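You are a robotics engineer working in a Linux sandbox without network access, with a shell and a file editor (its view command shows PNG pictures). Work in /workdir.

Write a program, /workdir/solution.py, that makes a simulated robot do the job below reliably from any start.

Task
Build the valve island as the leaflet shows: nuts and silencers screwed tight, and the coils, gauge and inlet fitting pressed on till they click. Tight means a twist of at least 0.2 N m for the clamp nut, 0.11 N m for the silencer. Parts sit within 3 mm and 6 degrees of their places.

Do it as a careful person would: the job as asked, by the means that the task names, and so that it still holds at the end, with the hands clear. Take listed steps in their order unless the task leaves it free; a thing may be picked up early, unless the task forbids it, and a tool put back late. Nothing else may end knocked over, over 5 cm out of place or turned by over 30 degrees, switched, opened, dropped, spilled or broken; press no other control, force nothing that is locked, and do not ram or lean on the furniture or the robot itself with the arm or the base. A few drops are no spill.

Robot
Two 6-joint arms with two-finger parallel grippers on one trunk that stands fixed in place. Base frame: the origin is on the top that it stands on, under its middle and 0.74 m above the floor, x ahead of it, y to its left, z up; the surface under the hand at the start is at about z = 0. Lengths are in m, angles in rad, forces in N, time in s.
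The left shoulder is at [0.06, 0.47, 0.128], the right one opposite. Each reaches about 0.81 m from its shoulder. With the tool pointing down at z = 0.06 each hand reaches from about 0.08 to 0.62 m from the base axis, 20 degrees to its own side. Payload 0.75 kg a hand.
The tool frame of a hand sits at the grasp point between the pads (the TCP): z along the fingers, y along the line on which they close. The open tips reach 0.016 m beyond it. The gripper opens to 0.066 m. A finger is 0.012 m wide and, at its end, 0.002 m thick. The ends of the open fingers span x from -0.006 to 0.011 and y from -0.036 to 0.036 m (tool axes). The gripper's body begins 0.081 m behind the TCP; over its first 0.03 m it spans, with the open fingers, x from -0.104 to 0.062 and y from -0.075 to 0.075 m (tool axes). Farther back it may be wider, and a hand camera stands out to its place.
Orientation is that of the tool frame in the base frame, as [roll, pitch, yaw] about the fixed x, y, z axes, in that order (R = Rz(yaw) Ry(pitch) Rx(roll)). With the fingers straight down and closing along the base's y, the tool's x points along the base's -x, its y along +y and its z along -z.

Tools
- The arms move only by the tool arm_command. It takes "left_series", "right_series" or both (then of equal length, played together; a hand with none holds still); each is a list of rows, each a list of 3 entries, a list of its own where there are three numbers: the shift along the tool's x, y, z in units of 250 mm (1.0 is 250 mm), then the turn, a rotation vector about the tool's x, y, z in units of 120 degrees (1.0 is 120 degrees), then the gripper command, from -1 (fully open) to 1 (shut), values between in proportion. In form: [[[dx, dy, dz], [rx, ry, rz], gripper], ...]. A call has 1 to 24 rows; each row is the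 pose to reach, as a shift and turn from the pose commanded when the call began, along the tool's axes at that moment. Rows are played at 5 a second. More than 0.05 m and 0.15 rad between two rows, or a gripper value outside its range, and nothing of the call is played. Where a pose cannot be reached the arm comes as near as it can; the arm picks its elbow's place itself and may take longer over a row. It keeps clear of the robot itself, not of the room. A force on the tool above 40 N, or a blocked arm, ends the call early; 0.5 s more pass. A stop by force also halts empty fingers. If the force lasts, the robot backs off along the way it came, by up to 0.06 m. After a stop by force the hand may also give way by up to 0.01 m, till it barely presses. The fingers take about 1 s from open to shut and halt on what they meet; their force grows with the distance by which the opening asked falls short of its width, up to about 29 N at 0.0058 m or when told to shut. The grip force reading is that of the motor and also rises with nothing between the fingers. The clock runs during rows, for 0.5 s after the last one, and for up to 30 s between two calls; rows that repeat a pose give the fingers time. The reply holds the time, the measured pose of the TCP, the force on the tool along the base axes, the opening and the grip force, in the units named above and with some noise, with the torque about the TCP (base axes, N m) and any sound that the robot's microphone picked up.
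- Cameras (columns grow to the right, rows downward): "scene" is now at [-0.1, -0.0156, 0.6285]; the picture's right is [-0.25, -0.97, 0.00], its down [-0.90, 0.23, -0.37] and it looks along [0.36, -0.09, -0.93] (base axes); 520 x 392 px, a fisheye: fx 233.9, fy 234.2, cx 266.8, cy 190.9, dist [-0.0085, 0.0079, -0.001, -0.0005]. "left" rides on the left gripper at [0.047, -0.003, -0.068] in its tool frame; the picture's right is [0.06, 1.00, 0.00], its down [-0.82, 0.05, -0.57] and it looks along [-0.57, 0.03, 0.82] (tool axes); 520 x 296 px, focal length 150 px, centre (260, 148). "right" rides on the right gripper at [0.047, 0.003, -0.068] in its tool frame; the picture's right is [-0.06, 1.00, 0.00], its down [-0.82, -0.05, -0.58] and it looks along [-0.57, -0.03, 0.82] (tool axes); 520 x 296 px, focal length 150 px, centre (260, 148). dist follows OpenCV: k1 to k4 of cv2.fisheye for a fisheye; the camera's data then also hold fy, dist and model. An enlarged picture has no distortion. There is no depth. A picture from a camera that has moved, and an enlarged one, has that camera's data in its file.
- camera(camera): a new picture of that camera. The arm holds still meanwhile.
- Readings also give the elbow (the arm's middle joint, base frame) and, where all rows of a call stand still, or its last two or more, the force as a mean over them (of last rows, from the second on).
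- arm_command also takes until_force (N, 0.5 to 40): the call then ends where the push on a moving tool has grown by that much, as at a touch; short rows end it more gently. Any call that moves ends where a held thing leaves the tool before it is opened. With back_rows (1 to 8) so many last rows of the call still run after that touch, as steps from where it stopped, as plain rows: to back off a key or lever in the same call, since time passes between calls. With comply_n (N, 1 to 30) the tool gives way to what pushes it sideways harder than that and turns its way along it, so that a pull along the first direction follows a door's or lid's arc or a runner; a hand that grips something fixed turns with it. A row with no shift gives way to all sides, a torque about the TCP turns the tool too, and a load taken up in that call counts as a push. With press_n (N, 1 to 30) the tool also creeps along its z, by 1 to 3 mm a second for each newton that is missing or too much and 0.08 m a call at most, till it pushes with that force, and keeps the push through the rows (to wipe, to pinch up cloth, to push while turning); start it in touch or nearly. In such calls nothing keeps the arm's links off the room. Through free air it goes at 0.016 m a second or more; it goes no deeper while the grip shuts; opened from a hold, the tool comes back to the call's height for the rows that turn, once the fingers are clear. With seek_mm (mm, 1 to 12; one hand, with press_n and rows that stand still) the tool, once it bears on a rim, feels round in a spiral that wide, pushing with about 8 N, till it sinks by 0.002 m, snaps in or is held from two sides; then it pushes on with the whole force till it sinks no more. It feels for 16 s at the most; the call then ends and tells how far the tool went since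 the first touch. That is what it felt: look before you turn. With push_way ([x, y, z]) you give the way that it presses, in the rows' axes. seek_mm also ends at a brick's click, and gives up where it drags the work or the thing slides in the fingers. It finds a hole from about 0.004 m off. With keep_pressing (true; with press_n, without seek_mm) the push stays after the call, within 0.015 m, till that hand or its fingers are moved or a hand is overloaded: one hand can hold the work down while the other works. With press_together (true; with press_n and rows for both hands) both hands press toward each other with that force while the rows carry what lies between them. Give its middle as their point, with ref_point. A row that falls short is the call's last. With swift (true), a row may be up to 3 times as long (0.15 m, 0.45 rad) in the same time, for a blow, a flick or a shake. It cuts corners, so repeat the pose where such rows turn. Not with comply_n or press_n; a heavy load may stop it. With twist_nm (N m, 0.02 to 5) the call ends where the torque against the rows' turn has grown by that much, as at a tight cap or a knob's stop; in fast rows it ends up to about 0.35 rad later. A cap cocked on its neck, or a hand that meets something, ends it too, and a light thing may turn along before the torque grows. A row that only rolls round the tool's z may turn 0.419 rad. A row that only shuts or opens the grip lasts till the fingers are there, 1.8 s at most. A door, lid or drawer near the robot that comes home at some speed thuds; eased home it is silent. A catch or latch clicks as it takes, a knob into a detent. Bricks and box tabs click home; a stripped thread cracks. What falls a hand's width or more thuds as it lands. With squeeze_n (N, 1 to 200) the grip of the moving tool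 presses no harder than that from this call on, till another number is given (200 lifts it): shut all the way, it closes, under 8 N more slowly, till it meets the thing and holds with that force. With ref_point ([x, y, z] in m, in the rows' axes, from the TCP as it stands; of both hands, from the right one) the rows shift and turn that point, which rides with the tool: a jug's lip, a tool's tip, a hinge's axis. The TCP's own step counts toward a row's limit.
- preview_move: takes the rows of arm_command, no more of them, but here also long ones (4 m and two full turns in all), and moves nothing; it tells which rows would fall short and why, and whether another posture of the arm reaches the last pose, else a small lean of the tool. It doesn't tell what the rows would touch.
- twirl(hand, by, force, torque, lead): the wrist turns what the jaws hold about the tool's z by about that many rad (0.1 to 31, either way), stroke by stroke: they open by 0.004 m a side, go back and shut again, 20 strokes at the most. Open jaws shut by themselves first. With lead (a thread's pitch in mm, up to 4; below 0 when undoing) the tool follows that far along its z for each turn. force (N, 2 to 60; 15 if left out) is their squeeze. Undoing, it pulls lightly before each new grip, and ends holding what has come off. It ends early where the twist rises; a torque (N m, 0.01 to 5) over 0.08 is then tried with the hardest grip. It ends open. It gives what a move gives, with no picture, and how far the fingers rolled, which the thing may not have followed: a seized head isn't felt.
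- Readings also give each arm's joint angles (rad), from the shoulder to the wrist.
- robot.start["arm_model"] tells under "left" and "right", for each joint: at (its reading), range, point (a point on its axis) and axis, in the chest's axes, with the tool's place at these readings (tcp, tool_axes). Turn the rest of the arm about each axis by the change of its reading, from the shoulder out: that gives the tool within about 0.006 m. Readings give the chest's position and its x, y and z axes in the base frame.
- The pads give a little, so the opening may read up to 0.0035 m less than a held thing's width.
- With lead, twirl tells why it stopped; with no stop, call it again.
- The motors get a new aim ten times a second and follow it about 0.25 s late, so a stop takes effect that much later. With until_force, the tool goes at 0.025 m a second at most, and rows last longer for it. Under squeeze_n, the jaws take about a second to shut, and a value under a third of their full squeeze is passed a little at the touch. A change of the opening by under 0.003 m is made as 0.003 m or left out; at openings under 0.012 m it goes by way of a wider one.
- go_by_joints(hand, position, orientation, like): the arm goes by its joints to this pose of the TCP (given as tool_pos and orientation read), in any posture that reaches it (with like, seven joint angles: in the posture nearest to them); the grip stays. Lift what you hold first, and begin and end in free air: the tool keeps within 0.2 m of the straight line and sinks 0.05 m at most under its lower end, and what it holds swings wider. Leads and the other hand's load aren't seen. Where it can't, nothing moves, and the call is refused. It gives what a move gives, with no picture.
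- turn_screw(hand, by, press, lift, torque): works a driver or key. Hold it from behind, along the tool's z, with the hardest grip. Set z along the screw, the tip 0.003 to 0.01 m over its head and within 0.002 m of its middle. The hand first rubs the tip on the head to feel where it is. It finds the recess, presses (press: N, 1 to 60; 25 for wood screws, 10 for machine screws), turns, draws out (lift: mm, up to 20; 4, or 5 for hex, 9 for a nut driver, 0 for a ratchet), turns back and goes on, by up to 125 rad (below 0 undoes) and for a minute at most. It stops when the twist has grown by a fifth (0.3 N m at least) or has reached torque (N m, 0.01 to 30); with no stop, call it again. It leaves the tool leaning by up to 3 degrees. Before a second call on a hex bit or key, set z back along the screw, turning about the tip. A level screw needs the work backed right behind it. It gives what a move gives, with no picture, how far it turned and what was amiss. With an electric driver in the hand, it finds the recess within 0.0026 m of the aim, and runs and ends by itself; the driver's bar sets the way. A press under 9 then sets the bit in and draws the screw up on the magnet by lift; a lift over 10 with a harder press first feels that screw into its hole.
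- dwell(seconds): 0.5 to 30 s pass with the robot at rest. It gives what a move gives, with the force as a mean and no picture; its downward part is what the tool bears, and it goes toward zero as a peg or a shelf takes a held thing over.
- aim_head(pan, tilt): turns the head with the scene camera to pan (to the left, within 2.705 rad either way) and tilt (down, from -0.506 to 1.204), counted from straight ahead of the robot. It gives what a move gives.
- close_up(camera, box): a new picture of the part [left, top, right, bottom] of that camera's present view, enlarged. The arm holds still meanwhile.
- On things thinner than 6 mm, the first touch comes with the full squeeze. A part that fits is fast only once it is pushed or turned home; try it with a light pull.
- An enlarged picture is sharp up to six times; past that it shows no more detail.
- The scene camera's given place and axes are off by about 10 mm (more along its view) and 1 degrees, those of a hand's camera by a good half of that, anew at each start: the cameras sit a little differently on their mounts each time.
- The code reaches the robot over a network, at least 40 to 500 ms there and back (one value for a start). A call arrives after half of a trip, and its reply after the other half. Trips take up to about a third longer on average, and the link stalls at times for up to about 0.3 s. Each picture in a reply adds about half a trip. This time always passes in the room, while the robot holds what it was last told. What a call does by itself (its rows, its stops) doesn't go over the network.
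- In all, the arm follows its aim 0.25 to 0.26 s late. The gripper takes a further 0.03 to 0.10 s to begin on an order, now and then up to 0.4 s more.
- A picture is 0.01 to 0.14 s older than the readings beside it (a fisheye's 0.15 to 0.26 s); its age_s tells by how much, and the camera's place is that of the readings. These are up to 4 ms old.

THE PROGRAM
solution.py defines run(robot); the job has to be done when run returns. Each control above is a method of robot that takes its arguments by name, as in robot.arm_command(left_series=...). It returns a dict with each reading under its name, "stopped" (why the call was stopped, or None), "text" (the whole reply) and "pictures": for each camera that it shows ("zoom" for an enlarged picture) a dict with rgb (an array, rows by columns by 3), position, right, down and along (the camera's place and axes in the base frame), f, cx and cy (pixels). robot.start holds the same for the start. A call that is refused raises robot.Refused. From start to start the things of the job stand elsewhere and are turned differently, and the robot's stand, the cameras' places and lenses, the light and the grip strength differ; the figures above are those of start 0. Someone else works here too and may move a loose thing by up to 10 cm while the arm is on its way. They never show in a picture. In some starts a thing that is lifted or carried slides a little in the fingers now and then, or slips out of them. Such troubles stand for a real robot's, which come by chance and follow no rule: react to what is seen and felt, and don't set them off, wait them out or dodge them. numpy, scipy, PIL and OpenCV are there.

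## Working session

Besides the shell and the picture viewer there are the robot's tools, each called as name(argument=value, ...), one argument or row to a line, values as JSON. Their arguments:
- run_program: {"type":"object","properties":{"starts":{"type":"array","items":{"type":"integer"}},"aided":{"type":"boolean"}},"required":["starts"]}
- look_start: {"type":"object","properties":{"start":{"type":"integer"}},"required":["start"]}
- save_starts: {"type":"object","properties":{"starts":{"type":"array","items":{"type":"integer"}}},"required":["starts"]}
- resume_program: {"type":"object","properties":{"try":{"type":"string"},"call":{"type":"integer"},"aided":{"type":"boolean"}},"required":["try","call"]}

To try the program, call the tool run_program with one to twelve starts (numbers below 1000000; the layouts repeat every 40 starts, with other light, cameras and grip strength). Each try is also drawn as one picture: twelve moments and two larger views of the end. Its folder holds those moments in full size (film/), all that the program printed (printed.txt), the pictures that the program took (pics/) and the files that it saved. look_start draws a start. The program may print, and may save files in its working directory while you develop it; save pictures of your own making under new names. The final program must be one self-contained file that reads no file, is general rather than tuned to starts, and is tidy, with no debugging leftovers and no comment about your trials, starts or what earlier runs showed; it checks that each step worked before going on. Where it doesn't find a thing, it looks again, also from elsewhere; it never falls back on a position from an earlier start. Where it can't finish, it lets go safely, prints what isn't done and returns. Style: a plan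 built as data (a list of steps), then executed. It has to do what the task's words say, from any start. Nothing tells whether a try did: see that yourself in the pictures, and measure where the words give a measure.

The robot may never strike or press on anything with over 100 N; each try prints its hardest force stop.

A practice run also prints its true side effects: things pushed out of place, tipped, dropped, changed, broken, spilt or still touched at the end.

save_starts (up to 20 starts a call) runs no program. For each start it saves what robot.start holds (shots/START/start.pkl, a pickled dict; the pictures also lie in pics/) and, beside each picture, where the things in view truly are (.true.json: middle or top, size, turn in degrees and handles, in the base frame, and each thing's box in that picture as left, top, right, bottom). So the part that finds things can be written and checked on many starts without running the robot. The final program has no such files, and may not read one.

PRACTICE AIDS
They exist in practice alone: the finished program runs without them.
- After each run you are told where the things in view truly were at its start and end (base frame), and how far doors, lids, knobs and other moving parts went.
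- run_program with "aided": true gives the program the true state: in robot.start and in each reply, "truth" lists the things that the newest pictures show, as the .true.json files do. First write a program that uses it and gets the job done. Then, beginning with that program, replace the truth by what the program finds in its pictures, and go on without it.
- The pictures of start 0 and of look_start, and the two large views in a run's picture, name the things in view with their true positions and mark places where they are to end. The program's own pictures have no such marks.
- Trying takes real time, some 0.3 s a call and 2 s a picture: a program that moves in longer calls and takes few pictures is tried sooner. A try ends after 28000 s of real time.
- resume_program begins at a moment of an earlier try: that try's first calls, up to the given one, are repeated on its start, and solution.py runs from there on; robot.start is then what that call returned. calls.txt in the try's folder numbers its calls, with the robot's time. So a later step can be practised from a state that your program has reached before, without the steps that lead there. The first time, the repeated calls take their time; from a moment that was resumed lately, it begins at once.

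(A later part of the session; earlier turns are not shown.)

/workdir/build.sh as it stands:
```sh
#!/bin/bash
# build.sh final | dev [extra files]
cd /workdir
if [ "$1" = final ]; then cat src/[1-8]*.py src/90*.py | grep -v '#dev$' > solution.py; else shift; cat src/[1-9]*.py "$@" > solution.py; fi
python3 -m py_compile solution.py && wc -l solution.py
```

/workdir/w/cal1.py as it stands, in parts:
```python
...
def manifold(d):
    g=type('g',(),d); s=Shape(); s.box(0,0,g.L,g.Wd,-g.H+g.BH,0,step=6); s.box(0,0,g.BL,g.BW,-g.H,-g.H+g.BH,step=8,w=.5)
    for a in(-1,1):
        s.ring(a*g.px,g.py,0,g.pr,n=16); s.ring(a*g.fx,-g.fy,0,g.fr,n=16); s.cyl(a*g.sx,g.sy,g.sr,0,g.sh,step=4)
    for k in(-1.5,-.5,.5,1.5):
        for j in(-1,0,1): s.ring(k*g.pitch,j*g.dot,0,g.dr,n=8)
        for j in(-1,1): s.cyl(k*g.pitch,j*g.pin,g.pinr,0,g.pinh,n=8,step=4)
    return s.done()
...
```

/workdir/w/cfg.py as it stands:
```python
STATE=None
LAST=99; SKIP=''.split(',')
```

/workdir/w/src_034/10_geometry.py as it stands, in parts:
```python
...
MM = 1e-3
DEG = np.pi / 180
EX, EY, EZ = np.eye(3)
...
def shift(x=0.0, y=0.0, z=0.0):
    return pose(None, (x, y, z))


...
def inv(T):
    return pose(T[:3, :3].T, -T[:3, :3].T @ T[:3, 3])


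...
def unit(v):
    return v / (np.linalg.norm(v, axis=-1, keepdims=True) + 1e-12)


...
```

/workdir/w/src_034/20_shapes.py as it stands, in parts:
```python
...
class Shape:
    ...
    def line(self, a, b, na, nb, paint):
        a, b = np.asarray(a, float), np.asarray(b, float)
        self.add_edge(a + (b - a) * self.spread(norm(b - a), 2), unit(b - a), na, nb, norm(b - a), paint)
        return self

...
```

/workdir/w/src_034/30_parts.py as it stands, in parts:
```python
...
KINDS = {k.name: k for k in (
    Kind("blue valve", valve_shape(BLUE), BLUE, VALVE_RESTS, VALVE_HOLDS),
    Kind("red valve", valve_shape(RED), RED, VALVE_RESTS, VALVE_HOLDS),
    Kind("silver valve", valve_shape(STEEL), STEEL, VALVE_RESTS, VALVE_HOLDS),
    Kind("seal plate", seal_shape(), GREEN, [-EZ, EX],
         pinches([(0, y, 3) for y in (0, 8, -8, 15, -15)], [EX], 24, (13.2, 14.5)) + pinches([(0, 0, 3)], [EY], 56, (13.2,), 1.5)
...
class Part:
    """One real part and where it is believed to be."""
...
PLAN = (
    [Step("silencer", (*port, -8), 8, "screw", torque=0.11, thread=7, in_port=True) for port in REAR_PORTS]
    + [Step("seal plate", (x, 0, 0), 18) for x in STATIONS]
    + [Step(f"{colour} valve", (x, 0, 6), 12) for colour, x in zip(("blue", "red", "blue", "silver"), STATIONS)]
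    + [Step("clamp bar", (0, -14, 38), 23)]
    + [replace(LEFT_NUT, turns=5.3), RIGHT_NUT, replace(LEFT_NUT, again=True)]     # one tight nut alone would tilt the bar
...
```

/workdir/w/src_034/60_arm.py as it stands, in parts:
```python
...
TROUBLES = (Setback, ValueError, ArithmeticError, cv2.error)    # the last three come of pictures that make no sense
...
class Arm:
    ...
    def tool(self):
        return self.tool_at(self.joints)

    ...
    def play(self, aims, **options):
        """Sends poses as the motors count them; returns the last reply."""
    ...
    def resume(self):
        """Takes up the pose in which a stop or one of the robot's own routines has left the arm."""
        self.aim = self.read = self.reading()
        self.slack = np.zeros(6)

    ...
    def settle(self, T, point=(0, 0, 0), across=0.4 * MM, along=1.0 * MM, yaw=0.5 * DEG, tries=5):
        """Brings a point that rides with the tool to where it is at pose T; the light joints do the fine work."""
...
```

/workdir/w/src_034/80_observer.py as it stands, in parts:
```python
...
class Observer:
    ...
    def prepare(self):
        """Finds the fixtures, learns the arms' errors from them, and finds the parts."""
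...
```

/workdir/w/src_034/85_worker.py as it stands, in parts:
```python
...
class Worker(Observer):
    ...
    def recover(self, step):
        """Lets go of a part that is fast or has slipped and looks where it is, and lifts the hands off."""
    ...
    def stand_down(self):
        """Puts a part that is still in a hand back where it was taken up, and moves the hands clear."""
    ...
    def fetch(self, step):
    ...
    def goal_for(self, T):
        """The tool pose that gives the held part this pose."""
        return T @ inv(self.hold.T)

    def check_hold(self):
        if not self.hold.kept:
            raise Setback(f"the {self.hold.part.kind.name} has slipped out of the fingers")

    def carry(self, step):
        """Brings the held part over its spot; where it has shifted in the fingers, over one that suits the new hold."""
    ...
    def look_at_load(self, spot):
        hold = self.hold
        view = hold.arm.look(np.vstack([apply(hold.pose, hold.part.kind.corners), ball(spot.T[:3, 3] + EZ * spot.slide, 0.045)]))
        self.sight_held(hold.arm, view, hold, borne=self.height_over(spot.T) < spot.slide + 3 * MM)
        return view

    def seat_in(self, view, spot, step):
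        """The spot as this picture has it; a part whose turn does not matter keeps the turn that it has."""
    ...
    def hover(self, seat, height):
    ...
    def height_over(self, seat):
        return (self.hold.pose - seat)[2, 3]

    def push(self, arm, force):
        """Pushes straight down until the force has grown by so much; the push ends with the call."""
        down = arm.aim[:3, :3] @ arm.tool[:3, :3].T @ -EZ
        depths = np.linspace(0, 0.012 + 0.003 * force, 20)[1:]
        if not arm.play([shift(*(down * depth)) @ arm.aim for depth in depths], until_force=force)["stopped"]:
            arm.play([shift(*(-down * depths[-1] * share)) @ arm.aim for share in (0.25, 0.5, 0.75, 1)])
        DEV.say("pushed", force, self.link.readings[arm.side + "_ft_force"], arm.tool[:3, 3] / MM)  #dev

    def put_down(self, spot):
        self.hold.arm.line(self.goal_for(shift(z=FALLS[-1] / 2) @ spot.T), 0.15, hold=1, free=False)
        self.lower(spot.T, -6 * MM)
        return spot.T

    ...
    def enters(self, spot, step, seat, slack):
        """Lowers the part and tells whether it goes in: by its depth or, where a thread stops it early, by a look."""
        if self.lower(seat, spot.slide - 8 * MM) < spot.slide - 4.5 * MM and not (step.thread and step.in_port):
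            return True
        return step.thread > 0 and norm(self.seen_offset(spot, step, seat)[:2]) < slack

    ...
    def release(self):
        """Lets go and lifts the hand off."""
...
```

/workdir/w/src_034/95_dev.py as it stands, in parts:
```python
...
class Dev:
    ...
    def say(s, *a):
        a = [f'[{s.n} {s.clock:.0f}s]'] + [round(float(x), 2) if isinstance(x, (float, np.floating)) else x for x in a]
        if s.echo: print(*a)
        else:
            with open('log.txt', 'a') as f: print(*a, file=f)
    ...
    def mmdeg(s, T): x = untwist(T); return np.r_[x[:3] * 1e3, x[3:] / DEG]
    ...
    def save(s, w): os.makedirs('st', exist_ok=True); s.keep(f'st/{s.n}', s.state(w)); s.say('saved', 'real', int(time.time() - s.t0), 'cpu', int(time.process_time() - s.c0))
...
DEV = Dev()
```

```bash
cd /workdir; cat > w/x14.py <<'EOF'
class X(Worker):
    def down(s): return (s.hold.arm.tool[:3,:3].T@-EZ).tolist()
    def S(s,spot,step,seat,mm):
        arm=s.hold.arm; arm.play([arm.aim]*2,press_n=8,seek_mm=mm,push_way=s.down()); s.push(arm,1)
    def S4(s,*a): s.S(*a,4)
    def S2(s,*a): s.S(*a,2)
    def P(s,spot,step,seat,force=2):
        arm=s.hold.arm; arm.resume(); c=arm.read.copy(); c[:2,3]+=(seat-s.hold.pose)[:2,3]
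        for r0,r1 in ((.3,1.2),(1.2,2.),(2.,2.8)):
            c[2,3]=arm.read[2,3]; k=np.arange(21); r=np.linspace(r0,r1,21)*MM
            aims=[shift(a*np.cos(b*.9),a*np.sin(b*.9))@c for a,b in zip(r,k)]+[c]*3
            arm.play(aims,press_n=force,push_way=s.down()); DEV.say("spiral",DEV.mmdeg(inv(seat)@s.hold.pose),arm.force)
            if s.height_over(seat)<spot.slide-1.5*MM: break
        s.push(arm,1)
    def R(s,spot,step,seat):
        arm=s.hold.arm; hold=s.hold
        for dx in (0,.8,-.8,1.6,-1.6):
            ex,ey=unit(arm.tool[:3,0]*(1,1,0)),arm.tool[:3,1]
            T=s.goal_for(shift(*(ex*dx*MM+EZ*(spot.slide+1.5*MM)))@seat)
            if dx: arm.line(shift(z=3*MM)@arm.tool,.1,hold=1,free=False); arm.settle(T,hold.T[:3,3],across=.5*MM,along=3*MM,yaw=.05,tries=2)
            arm.resume(); c=arm.read.copy()
            aims=[c]*3+[shift(*(ey*2.3*MM*np.sin(k*2*np.pi/16)))@c for k in range(17)]+[c]*3
            arm.play(aims,press_n=3,push_way=s.down()); DEV.say("sweep",dx,DEV.mmdeg(inv(seat)@hold.pose),arm.force)
            if s.height_over(seat)<spot.slide-1.5*MM: break
        s.push(arm,1)
def run(robot):
  try:
    w=X(robot); w.prepare(); DEV.save(w); step=PLAN[19]; rng=np.random.default_rng(int(w.bench.manifold[0,3]*1e6)); k=int(rng.integers(4))
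    w.bench.installed.append(Part(KINDS['silencer'],PLAN[1].T)) if 0 else None
    for trial in range(26):
      try:
        if w.hold is None: w.fetch(step)
        hold=w.hold; spot=w.carry(step)
        if not spot.final: w.put_down(spot); w.release(); hold.part.T=spot.T; continue
        w.hover(w.seat_in(w.view,spot,step),spot.slide+6.5*MM)
        seat=w.seat_in(w.look_at_load(spot),spot,step); e=rng.normal(size=2)*.6*MM
        off=shift(*e)@seat; w.hover(off,spot.slide+4*MM); before=hold.T.copy(); name='direct'
        ok=w.enters(spot,step,off,0); at=hold.arm.tool[:3,:3].T@(hold.pose-seat)[:3,3]/MM
        if not ok:
            k+=1; name=STRAT[k%len(STRAT)]; getattr(w,name)(spot,step,off)
            felt=shift(*(hold.pose-seat)[:2,3])@seat; ok=w.enters(spot,step,felt,0)
        end=hold.arm.tool[:3,:3].T@(hold.pose-seat)[:3,3]/MM
        hold.arm.line(w.goal_for(shift(z=spot.slide+.018)@shift(*(hold.pose-seat)[:2,3])@seat),.15,hold=2,free=False); w.check_hold(); w.look_at_load(spot)
        DEV.say("OUTCOME",name,ok,"at",at,"end",end,"pivot",np.arccos(min(before[:3,2]@hold.T[:3,2],1))/DEG,"hold",before[:3,3]/MM,np.arcsin(before[0,2])/DEG, np.arctan2(before[1,0],before[1,1])/DEG%60,hold.arm.opening/MM)
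        hold.spot=spot if hold.T[2,2]<-.98 else None
      except TROUBLES as e: DEV.say("SETBACK",e if isinstance(e,Setback) else traceback.format_exc()); w.recover(step)
    w.stand_down()
  except Exception: DEV.say("CRASH",traceback.format_exc())
EOF
echo "STRAT=['S4','S2','P','R']" > w/cfg.py; ./build.sh dev w/cfg.py w/x14.py
```

```text
2916 solution.py
```

run_program(
  starts=[33,32,67,27,35,36,28,2,5,9],
)

```text
start 33: the program ran to its end; ended at 971 s after 592 calls; force stops 0; side effects: none; picture: runs/035_start33/film.png
truly, at the start (base frame, m): clamp bar middle [0.313, 0.059, 0.005], turned -95.0 degrees; seal plate middle [0.23, 0.387, 0.017], turned -90.0 degrees; blue valve middle [0.389, 0.017, 0.028], turned 115.0 degrees; seal plate middle [0.23, 0.341, 0.017], turned -92.0 degrees; red valve middle [0.13, 0.043, 0.028], turned -90.0 degrees; seal plate middle [0.23, 0.291, 0.017], turned -90.0 degrees; blue valve middle [0.398, 0.347, 0.028], turned 175.0 degrees; seal plate middle [0.23, 0.243, 0.017], turned -90.0 degrees; silver valve middle [0.469, 0.166, 0.028], turned -20.0 degrees; solenoid coil middle [0.384, -0.227, 0.013], turned -147.0 degrees; solenoid coil middle [0.312, -0.115, 0.013], turned -128.0 degrees; solenoid coil middle [0.169, -0.351, 0.013], turned -123.0 degrees; solenoid coil middle [0.338, -0.299, 0.013], turned 71.0 degrees; clamp nut middle [0.199, 0.118, 0.008], turned 67.0 degrees; clamp nut middle [0.392, -0.071, 0.008], turned -131.0 degrees; silencer middle [0.3, -0.478, 0.009], turned 112.0 degrees
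truly, at the end (base frame, m): clamp bar middle [0.313, 0.059, 0.005], turned -95.0 degrees; seal plate middle [0.23, 0.387, 0.017], turned -90.0 degrees; blue valve middle [0.389, 0.017, 0.028], turned 115.0 degrees; seal plate middle [0.23, 0.341, 0.017], turned -92.0 degrees; red valve middle [0.13, 0.043, 0.028], turned -90.0 degrees; seal plate middle [0.23, 0.291, 0.017], turned -90.0 degrees; blue valve middle [0.398, 0.347, 0.028], turned 175.0 degrees; seal plate middle [0.23, 0.243, 0.017], turned -90.0 degrees; silver valve middle [0.469, 0.166, 0.028], turned -20.0 degrees; solenoid coil middle [0.384, -0.227, 0.013], turned -147.0 degrees; solenoid coil middle [0.312, -0.115, 0.013], turned -128.0 degrees; solenoid coil middle [0.169, -0.351, 0.013], turned -123.0 degrees; solenoid coil middle [0.338, -0.299, 0.013], turned 71.0 degrees; clamp nut middle [0.199, 0.118, 0.008], turned 67.0 degrees; clamp nut middle [0.392, -0.071, 0.008], turned -131.0 degrees; silencer middle [0.3, -0.478, 0.009], turned 112.0 degrees

start 32: the program ran to its end; ended at 1256 s after 697 calls; force stops 0; side effects: none; picture: runs/035_start32/film.png
truly, at the start (base frame, m): clamp bar middle [0.186, -0.082, 0.005], turned -75.0 degrees; seal plate middle [0.28, 0.237, 0.017], turned -90.0 degrees; blue valve middle [0.203, 0.081, 0.028], turned 72.0 degrees; seal plate middle [0.28, 0.189, 0.017], turned -90.0 degrees; red valve middle [0.441, 0.249, 0.028], turned 21.0 degrees; seal plate middle [0.28, 0.141, 0.017], turned -90.0 degrees; blue valve middle [0.447, 0.028, 0.028], turned 122.0 degrees; seal plate middle [0.28, 0.093, 0.017], turned -90.0 degrees; silver valve middle [0.126, 0.152, 0.028], turned -39.0 degrees; solenoid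 coil middle [0.379, -0.382, 0.013], turned -97.0 degrees; solenoid coil middle [0.184, -0.578, 0.013], turned -116.0 degrees; solenoid coil middle [0.211, -0.517, 0.013], turned 148.0 degrees; solenoid coil middle [0.52, -0.476, 0.013], turned -138.0 degrees; clamp nut middle [0.528, -0.146, 0.008], turned 52.0 degrees; clamp nut middle [0.434, -0.495, 0.008], turned 46.0 degrees; silencer middle [0.173, -0.164, 0.009], turned 169.0 degrees
truly, at the end (base frame, m): clamp bar middle [0.186, -0.082, 0.005], turned -75.0 degrees; seal plate middle [0.28, 0.237, 0.017], turned -90.0 degrees; blue valve middle [0.203, 0.081, 0.028], turned 72.0 degrees; seal plate middle [0.28, 0.189, 0.017], turned -90.0 degrees; red valve middle [0.441, 0.249, 0.028], turned 21.0 degrees; seal plate middle [0.28, 0.141, 0.017], turned -90.0 degrees; blue valve middle [0.447, 0.028, 0.028], turned 122.0 degrees; seal plate middle [0.28, 0.093, 0.017], turned -90.0 degrees; silver valve middle [0.126, 0.152, 0.028], turned -39.0 degrees; solenoid coil middle [0.379, -0.382, 0.013], turned -97.0 degrees; solenoid coil middle [0.184, -0.578, 0.013], turned -116.0 degrees; solenoid coil middle [0.211, -0.517, 0.013], turned 148.0 degrees; solenoid coil middle [0.52, -0.476, 0.013], turned -138.0 degrees; clamp nut middle [0.528, -0.146, 0.008], turned 52.0 degrees; clamp nut middle [0.434, -0.495, 0.008], turned 46.0 degrees; silencer middle [0.173, -0.164, 0.009], turned 169.0 degrees

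start 67: the program ran to its end; ended at 931 s after 579 calls; force stops 0; side effects: none; picture: runs/035_start67/film.png
truly, at the start (base frame, m): clamp bar middle [0.49, -0.203, 0.005], turned -108.0 degrees; seal plate middle [0.28, 0.287, 0.017], turned -90.0 degrees; blue valve middle [0.122, 0.114, 0.028], turned 43.0 degrees; seal plate middle [0.28, 0.239, 0.017], turned -90.0 degrees; red valve middle [0.384, -0.221, 0.028], turned 154.0 degrees; seal plate middle [0.28, 0.191, 0.017], turned -90.0 degrees; blue valve middle [0.363, 0.261, 0.028], turned 91.0 degrees; seal plate middle [0.28, 0.143, 0.017], turned -90.0 degrees; silver valve middle [0.408, 0.338, 0.028], turned -149.0 degrees; solenoid coil middle [0.433, -0.355, 0.013], turned 7.0 degrees; solenoid coil middle [0.174, -0.522, 0.013], turned -163.0 degrees; solenoid coil middle [0.233, -0.041, 0.013], turned 71.0 degrees; solenoid coil middle [0.414, -0.45, 0.013], turned -116.0 degrees; clamp nut middle [0.561, 0.106, 0.008], turned -135.0 degrees; clamp nut middle [0.182, -0.055, 0.008], turned 79.0 degrees; silencer middle [0.423, -0.056, 0.009], turned -85.0 degrees
truly, at the end (base frame, m): clamp bar middle [0.49, -0.203, 0.005], turned -108.0 degrees; seal plate middle [0.28, 0.287, 0.017], turned -90.0 degrees; blue valve middle [0.122, 0.114, 0.028], turned 43.0 degrees; seal plate middle [0.28, 0.239, 0.017], turned -90.0 degrees; red valve middle [0.384, -0.221, 0.028], turned 154.0 degrees; seal plate middle [0.28, 0.191, 0.017], turned -90.0 degrees; blue valve middle [0.363, 0.261, 0.028], turned 91.0 degrees; seal plate middle [0.28, 0.143, 0.017], turned -90.0 degrees; silver valve middle [0.408, 0.338, 0.028], turned -149.0 degrees; solenoid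 coil middle [0.433, -0.355, 0.013], turned 7.0 degrees; solenoid coil middle [0.174, -0.522, 0.013], turned -163.0 degrees; solenoid coil middle [0.233, -0.041, 0.013], turned 71.0 degrees; solenoid coil middle [0.414, -0.45, 0.013], turned -116.0 degrees; clamp nut middle [0.561, 0.106, 0.008], turned -135.0 degrees; clamp nut middle [0.182, -0.055, 0.008], turned 79.0 degrees; silencer middle [0.423, -0.056, 0.009], turned -85.0 degrees

start 27: the program ran to its end; ended at 1087 s after 620 calls; force stops 0; side effects: none; picture: runs/035_start27/film.png
truly, at the start (base frame, m): clamp bar middle [0.49, -0.203, 0.005], turned -108.0 degrees; seal plate middle [0.28, 0.287, 0.017], turned -90.0 degrees; blue valve middle [0.122, 0.114, 0.028], turned 43.0 degrees; seal plate middle [0.28, 0.239, 0.017], turned -90.0 degrees; red valve middle [0.384, -0.221, 0.028], turned 154.0 degrees; seal plate middle [0.28, 0.191, 0.017], turned -90.0 degrees; blue valve middle [0.363, 0.261, 0.028], turned 91.0 degrees; seal plate middle [0.28, 0.143, 0.017], turned -90.0 degrees; silver valve middle [0.408, 0.338, 0.028], turned -149.0 degrees; solenoid coil middle [0.433, -0.355, 0.013], turned 7.0 degrees; solenoid coil middle [0.174, -0.522, 0.013], turned -163.0 degrees; solenoid coil middle [0.233, -0.041, 0.013], turned 71.0 degrees; solenoid coil middle [0.414, -0.45, 0.013], turned -116.0 degrees; clamp nut middle [0.561, 0.106, 0.008], turned -135.0 degrees; clamp nut middle [0.182, -0.055, 0.008], turned 79.0 degrees; silencer middle [0.423, -0.056, 0.009], turned -85.0 degrees
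truly, at the end (base frame, m): clamp bar middle [0.49, -0.203, 0.005], turned -108.0 degrees; seal plate middle [0.28, 0.287, 0.017], turned -90.0 degrees; blue valve middle [0.122, 0.114, 0.028], turned 43.0 degrees; seal plate middle [0.28, 0.239, 0.017], turned -90.0 degrees; red valve middle [0.384, -0.221, 0.028], turned 154.0 degrees; seal plate middle [0.28, 0.191, 0.017], turned -90.0 degrees; blue valve middle [0.363, 0.261, 0.028], turned 91.0 degrees; seal plate middle [0.28, 0.143, 0.017], turned -90.0 degrees; silver valve middle [0.408, 0.338, 0.028], turned -149.0 degrees; solenoid coil middle [0.433, -0.355, 0.013], turned 7.0 degrees; solenoid coil middle [0.174, -0.522, 0.013], turned -163.0 degrees; solenoid coil middle [0.233, -0.041, 0.013], turned 71.0 degrees; solenoid coil middle [0.414, -0.45, 0.013], turned -116.0 degrees; clamp nut middle [0.182, -0.055, 0.008], turned 79.0 degrees; silencer middle [0.423, -0.056, 0.009], turned -85.0 degrees; silencer middle [0.357, -0.112, 0.009], turned 143.0 degrees

start 35: the program ran to its end; ended at 1071 s after 629 calls; force stops 0; side effects: none; picture: runs/035_start35/film.png
truly, at the start (base frame, m): clamp bar middle [0.38, 0.091, 0.005], turned 174.0 degrees; seal plate middle [0.23, 0.287, 0.017], turned -90.0 degrees; blue valve middle [0.392, 0.031, 0.028], turned -80.0 degrees; seal plate middle [0.23, 0.239, 0.017], turned -90.0 degrees; red valve middle [0.336, 0.224, 0.028], turned -30.0 degrees; seal plate middle [0.23, 0.191, 0.017], turned -90.0 degrees; blue valve middle [0.071, 0.346, 0.028], turned -108.0 degrees; seal plate middle [0.23, 0.143, 0.017], turned -90.0 degrees; silver valve middle [0.043, 0.199, 0.028], turned -12.0 degrees; solenoid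 coil middle [0.4, -0.141, 0.013], turned 153.0 degrees; solenoid coil middle [0.413, -0.223, 0.013], turned 7.0 degrees; solenoid coil middle [0.305, -0.215, 0.013], turned 160.0 degrees; solenoid coil middle [0.184, -0.196, 0.013], turned 94.0 degrees; clamp nut middle [0.155, 0.028, 0.008], turned -15.0 degrees; clamp nut middle [0.117, -0.151, 0.008], turned -71.0 degrees; silencer middle [0.344, -0.089, 0.009], turned -46.0 degrees
truly, at the end (base frame, m): clamp bar middle [0.38, 0.091, 0.005], turned 174.0 degrees; seal plate middle [0.23, 0.287, 0.017], turned -90.0 degrees; blue valve middle [0.392, 0.031, 0.028], turned -80.0 degrees; seal plate middle [0.23, 0.239, 0.017], turned -90.0 degrees; red valve middle [0.336, 0.224, 0.028], turned -30.0 degrees; seal plate middle [0.23, 0.191, 0.017], turned -90.0 degrees; blue valve middle [0.071, 0.346, 0.028], turned -108.0 degrees; seal plate middle [0.23, 0.143, 0.017], turned -90.0 degrees; silver valve middle [0.043, 0.199, 0.028], turned -12.0 degrees; solenoid coil middle [0.4, -0.141, 0.013], turned 153.0 degrees; solenoid coil middle [0.413, -0.223, 0.013], turned 7.0 degrees; solenoid coil middle [0.305, -0.215, 0.013], turned 160.0 degrees; solenoid coil middle [0.184, -0.196, 0.013], turned 94.0 degrees; clamp nut middle [0.155, 0.028, 0.008], turned -15.0 degrees; clamp nut middle [0.117, -0.151, 0.008], turned -71.0 degrees; silencer middle [0.344, -0.089, 0.009], turned -46.0 degrees

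start 36: the program ran to its end; ended at 980 s after 671 calls; force stops 0; side effects: none; picture: runs/035_start36/film.png
truly, at the start (base frame, m): clamp bar middle [0.166, 0.005, 0.005], turned -73.0 degrees; seal plate middle [0.28, 0.287, 0.017], turned -90.0 degrees; blue valve middle [0.127, 0.313, 0.028], turned -11.0 degrees; seal plate middle [0.28, 0.239, 0.017], turned -90.0 degrees; red valve middle [0.418, 0.025, 0.028], turned 99.0 degrees; seal plate middle [0.28, 0.191, 0.017], turned -90.0 degrees; blue valve middle [0.138, 0.184, 0.028], turned 124.0 degrees; seal plate middle [0.28, 0.143, 0.017], turned -90.0 degrees; silver valve middle [0.504, 0.135, 0.028], turned -59.0 degrees; solenoid coil middle [0.226, -0.523, 0.013], turned 153.0 degrees; solenoid coil middle [0.518, -0.455, 0.013], turned -30.0 degrees; solenoid coil middle [0.143, -0.179, 0.013], turned -45.0 degrees; solenoid coil middle [0.51, -0.224, 0.013], turned 9.0 degrees; clamp nut middle [0.377, -0.316, 0.008], turned -17.0 degrees; clamp nut middle [0.379, -0.206, 0.008], turned -25.0 degrees; silencer middle [0.232, -0.165, 0.009], turned 110.0 degrees
truly, at the end (base frame, m): clamp bar middle [0.166, 0.005, 0.005], turned -73.0 degrees; seal plate middle [0.28, 0.287, 0.017], turned -90.0 degrees; blue valve middle [0.127, 0.313, 0.028], turned -11.0 degrees; seal plate middle [0.28, 0.239, 0.017], turned -90.0 degrees; red valve middle [0.418, 0.025, 0.028], turned 99.0 degrees; seal plate middle [0.28, 0.191, 0.017], turned -90.0 degrees; blue valve middle [0.138, 0.184, 0.028], turned 124.0 degrees; seal plate middle [0.28, 0.143, 0.017], turned -90.0 degrees; silver valve middle [0.504, 0.135, 0.028], turned -59.0 degrees; solenoid coil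 middle [0.226, -0.523, 0.013], turned 153.0 degrees; solenoid coil middle [0.518, -0.455, 0.013], turned -30.0 degrees; solenoid coil middle [0.143, -0.179, 0.013], turned -45.0 degrees; solenoid coil middle [0.51, -0.224, 0.013], turned 9.0 degrees; clamp nut middle [0.377, -0.316, 0.008], turned -17.0 degrees; clamp nut middle [0.379, -0.206, 0.008], turned -25.0 degrees; silencer middle [0.232, -0.165, 0.009], turned 110.0 degrees

start 28: the program ran to its end; ended at 1224 s after 648 calls; force stops 0; side effects: none; picture: runs/035_start28/film.png
truly, at the start (base frame, m): clamp bar middle [0.438, 0.007, 0.005], turned -18.0 degrees; seal plate middle [0.28, 0.387, 0.017], turned -90.0 degrees; blue valve middle [0.508, 0.293, 0.028], turned -7.0 degrees; seal plate middle [0.28, 0.339, 0.017], turned -90.0 degrees; red valve middle [0.367, 0.214, 0.028], turned -169.0 degrees; seal plate middle [0.28, 0.291, 0.017], turned -90.0 degrees; blue valve middle [0.389, 0.346, 0.028], turned -13.0 degrees; seal plate middle [0.28, 0.243, 0.017], turned -90.0 degrees; silver valve middle [0.41, 0.446, 0.028], turned -119.0 degrees; solenoid coil middle [0.226, -0.429, 0.013], turned 38.0 degrees; solenoid coil middle [0.228, -0.122, 0.013], turned -24.0 degrees; solenoid coil middle [0.463, -0.389, 0.013], turned 81.0 degrees; solenoid coil middle [0.517, -0.213, 0.013], turned 176.0 degrees; clamp nut middle [0.361, -0.08, 0.008], turned -160.0 degrees; clamp nut middle [0.457, -0.121, 0.008], turned -159.0 degrees; silencer middle [0.459, -0.186, 0.009], turned 91.0 degrees
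truly, at the end (base frame, m): clamp bar middle [0.438, 0.007, 0.005], turned -18.0 degrees; seal plate middle [0.28, 0.387, 0.017], turned -90.0 degrees; blue valve middle [0.508, 0.293, 0.028], turned -7.0 degrees; seal plate middle [0.28, 0.339, 0.017], turned -90.0 degrees; red valve middle [0.367, 0.214, 0.028], turned -169.0 degrees; seal plate middle [0.28, 0.291, 0.017], turned -90.0 degrees; blue valve middle [0.389, 0.346, 0.028], turned -13.0 degrees; seal plate middle [0.28, 0.243, 0.017], turned -90.0 degrees; silver valve middle [0.41, 0.446, 0.028], turned -119.0 degrees; solenoid coil middle [0.226, -0.429, 0.013], turned 38.0 degrees; solenoid coil middle [0.228, -0.122, 0.013], turned -24.0 degrees; solenoid coil middle [0.463, -0.389, 0.013], turned 81.0 degrees; solenoid coil middle [0.517, -0.213, 0.013], turned 176.0 degrees; clamp nut middle [0.361, -0.08, 0.008], turned -160.0 degrees; clamp nut middle [0.457, -0.121, 0.008], turned -159.0 degrees; silencer middle [0.459, -0.186, 0.009], turned 91.0 degrees

start 2: the program ran to its end; ended at 1054 s after 563 calls; force stops 0; side effects: none; picture: runs/035_start2/film.png
truly, at the start (base frame, m): clamp bar middle [0.217, -0.134, 0.005], turned 101.0 degrees; seal plate middle [0.28, 0.337, 0.017], turned -90.0 degrees; blue valve middle [0.461, 0.28, 0.028], turned 146.0 degrees; seal plate middle [0.28, 0.289, 0.017], turned -90.0 degrees; red valve middle [0.491, -0.089, 0.028], turned 172.0 degrees; seal plate middle [0.28, 0.241, 0.017], turned -90.0 degrees; blue valve middle [0.423, -0.111, 0.028], turned -30.0 degrees; seal plate middle [0.28, 0.193, 0.017], turned -90.0 degrees; silver valve middle [0.396, 0.355, 0.028], turned -67.0 degrees; solenoid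 coil middle [0.36, -0.08, 0.013], turned 104.0 degrees; solenoid coil middle [0.463, -0.212, 0.013], turned 128.0 degrees; solenoid coil middle [0.357, -0.261, 0.013], turned 82.0 degrees; solenoid coil middle [0.474, -0.4, 0.013], turned 112.0 degrees; clamp nut middle [0.362, 0.177, 0.008], turned -88.0 degrees; clamp nut middle [0.123, 0.037, 0.008], turned -98.0 degrees; silencer middle [0.41, -0.028, 0.009], turned -169.0 degrees
truly, at the end (base frame, m): clamp bar middle [0.217, -0.134, 0.005], turned 101.0 degrees; seal plate middle [0.28, 0.337, 0.017], turned -90.0 degrees; blue valve middle [0.461, 0.28, 0.028], turned 146.0 degrees; seal plate middle [0.28, 0.289, 0.017], turned -90.0 degrees; red valve middle [0.491, -0.089, 0.028], turned 172.0 degrees; seal plate middle [0.28, 0.241, 0.017], turned -90.0 degrees; blue valve middle [0.423, -0.111, 0.028], turned -30.0 degrees; seal plate middle [0.28, 0.193, 0.017], turned -90.0 degrees; silver valve middle [0.396, 0.355, 0.028], turned -67.0 degrees; solenoid coil middle [0.36, -0.08, 0.013], turned 104.0 degrees; solenoid coil middle [0.463, -0.212, 0.013], turned 128.0 degrees; solenoid coil middle [0.357, -0.261, 0.013], turned 82.0 degrees; solenoid coil middle [0.474, -0.4, 0.013], turned 112.0 degrees; clamp nut middle [0.362, 0.177, 0.008], turned -88.0 degrees; clamp nut middle [0.123, 0.037, 0.008], turned -98.0 degrees; silencer middle [0.41, -0.028, 0.009], turned -169.0 degrees

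start 5: the program ran to its end; ended at 1193 s after 827 calls; force stops 0; side effects: none; picture: runs/035_start5/film.png
truly, at the start (base frame, m): clamp bar middle [0.495, -0.03, 0.005], turned -98.0 degrees; seal plate middle [0.28, 0.537, 0.017], turned -90.0 degrees; blue valve middle [0.211, 0.251, 0.028], turned -84.0 degrees; seal plate middle [0.28, 0.489, 0.017], turned -90.0 degrees; red valve middle [0.438, 0.14, 0.028], turned 123.0 degrees; seal plate middle [0.28, 0.441, 0.017], turned -90.0 degrees; blue valve middle [0.192, 0.344, 0.028], turned -160.0 degrees; seal plate middle [0.28, 0.393, 0.017], turned -90.0 degrees; silver valve middle [0.462, 0.359, 0.028], turned 5.0 degrees; solenoid coil middle [0.367, 0.143, 0.013], turned -77.0 degrees; solenoid coil middle [0.387, -0.271, 0.013], turned 83.0 degrees; solenoid coil middle [0.375, 0.031, 0.013], turned 104.0 degrees; solenoid coil middle [0.166, -0.221, 0.013], turned 39.0 degrees; clamp nut middle [0.409, -0.017, 0.008], turned -82.0 degrees; clamp nut middle [0.418, 0.261, 0.008], turned 173.0 degrees; silencer middle [0.327, -0.051, 0.009], turned 132.0 degrees
truly, at the end (base frame, m): clamp bar middle [0.495, -0.03, 0.005], turned -98.0 degrees; seal plate middle [0.28, 0.537, 0.017], turned -90.0 degrees; blue valve middle [0.211, 0.251, 0.028], turned -84.0 degrees; seal plate middle [0.28, 0.489, 0.017], turned -90.0 degrees; red valve middle [0.438, 0.14, 0.028], turned 123.0 degrees; seal plate middle [0.28, 0.441, 0.017], turned -90.0 degrees; blue valve middle [0.192, 0.344, 0.028], turned -160.0 degrees; seal plate middle [0.28, 0.393, 0.017], turned -90.0 degrees; silver valve middle [0.462, 0.359, 0.028], turned 5.0 degrees; solenoid coil middle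 [0.367, 0.143, 0.013], turned -77.0 degrees; solenoid coil middle [0.387, -0.271, 0.013], turned 83.0 degrees; solenoid coil middle [0.375, 0.031, 0.013], turned 104.0 degrees; solenoid coil middle [0.166, -0.221, 0.013], turned 39.0 degrees; clamp nut middle [0.409, -0.017, 0.008], turned -82.0 degrees; clamp nut middle [0.418, 0.261, 0.008], turned 173.0 degrees; silencer middle [0.327, -0.051, 0.009], turned 132.0 degrees

start 9: the program ran to its end; ended at 926 s after 612 calls; force stops 0; side effects: none; picture: runs/035_start9/film.png
truly, at the start (base frame, m): clamp bar middle [0.343, -0.042, 0.005], turned -81.0 degrees; seal plate middle [0.23, 0.287, 0.017], turned -90.0 degrees; blue valve middle [0.089, 0.038, 0.028], turned -4.0 degrees; seal plate middle [0.23, 0.239, 0.017], turned -90.0 degrees; red valve middle [0.434, 0.039, 0.028], turned 160.0 degrees; seal plate middle [0.23, 0.191, 0.017], turned -90.0 degrees; blue valve middle [0.183, 0.017, 0.028], turned 86.0 degrees; seal plate middle [0.23, 0.143, 0.017], turned -90.0 degrees; silver valve middle [0.376, 0.35, 0.028], turned -116.0 degrees; solenoid coil middle [0.358, -0.266, 0.013], turned -178.0 degrees; solenoid coil middle [0.4, -0.063, 0.013], turned -86.0 degrees; solenoid coil middle [0.081, -0.328, 0.013], turned 8.0 degrees; solenoid coil middle [0.145, -0.24, 0.013], turned -160.0 degrees; clamp nut middle [0.167, -0.106, 0.008], turned -68.0 degrees; clamp nut middle [0.305, -0.289, 0.008], turned 97.0 degrees; silencer middle [0.418, -0.233, 0.009], turned -86.0 degrees
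truly, at the end (base frame, m): clamp bar middle [0.343, -0.042, 0.005], turned -81.0 degrees; seal plate middle [0.23, 0.287, 0.017], turned -90.0 degrees; blue valve middle [0.089, 0.038, 0.028], turned -4.0 degrees; seal plate middle [0.23, 0.239, 0.017], turned -90.0 degrees; red valve middle [0.434, 0.039, 0.028], turned 160.0 degrees; seal plate middle [0.23, 0.191, 0.017], turned -90.0 degrees; blue valve middle [0.183, 0.017, 0.028], turned 86.0 degrees; seal plate middle [0.23, 0.143, 0.017], turned -90.0 degrees; silver valve middle [0.376, 0.35, 0.028], turned -116.0 degrees; solenoid coil middle [0.358, -0.266, 0.013], turned -178.0 degrees; solenoid coil middle [0.4, -0.063, 0.013], turned -86.0 degrees; solenoid coil middle [0.081, -0.328, 0.013], turned 8.0 degrees; solenoid coil middle [0.145, -0.24, 0.013], turned -160.0 degrees; clamp nut middle [0.167, -0.106, 0.008], turned -68.0 degrees; clamp nut middle [0.305, -0.289, 0.008], turned 97.0 degrees; silencer middle [0.418, -0.233, 0.009], turned -86.0 degrees
```

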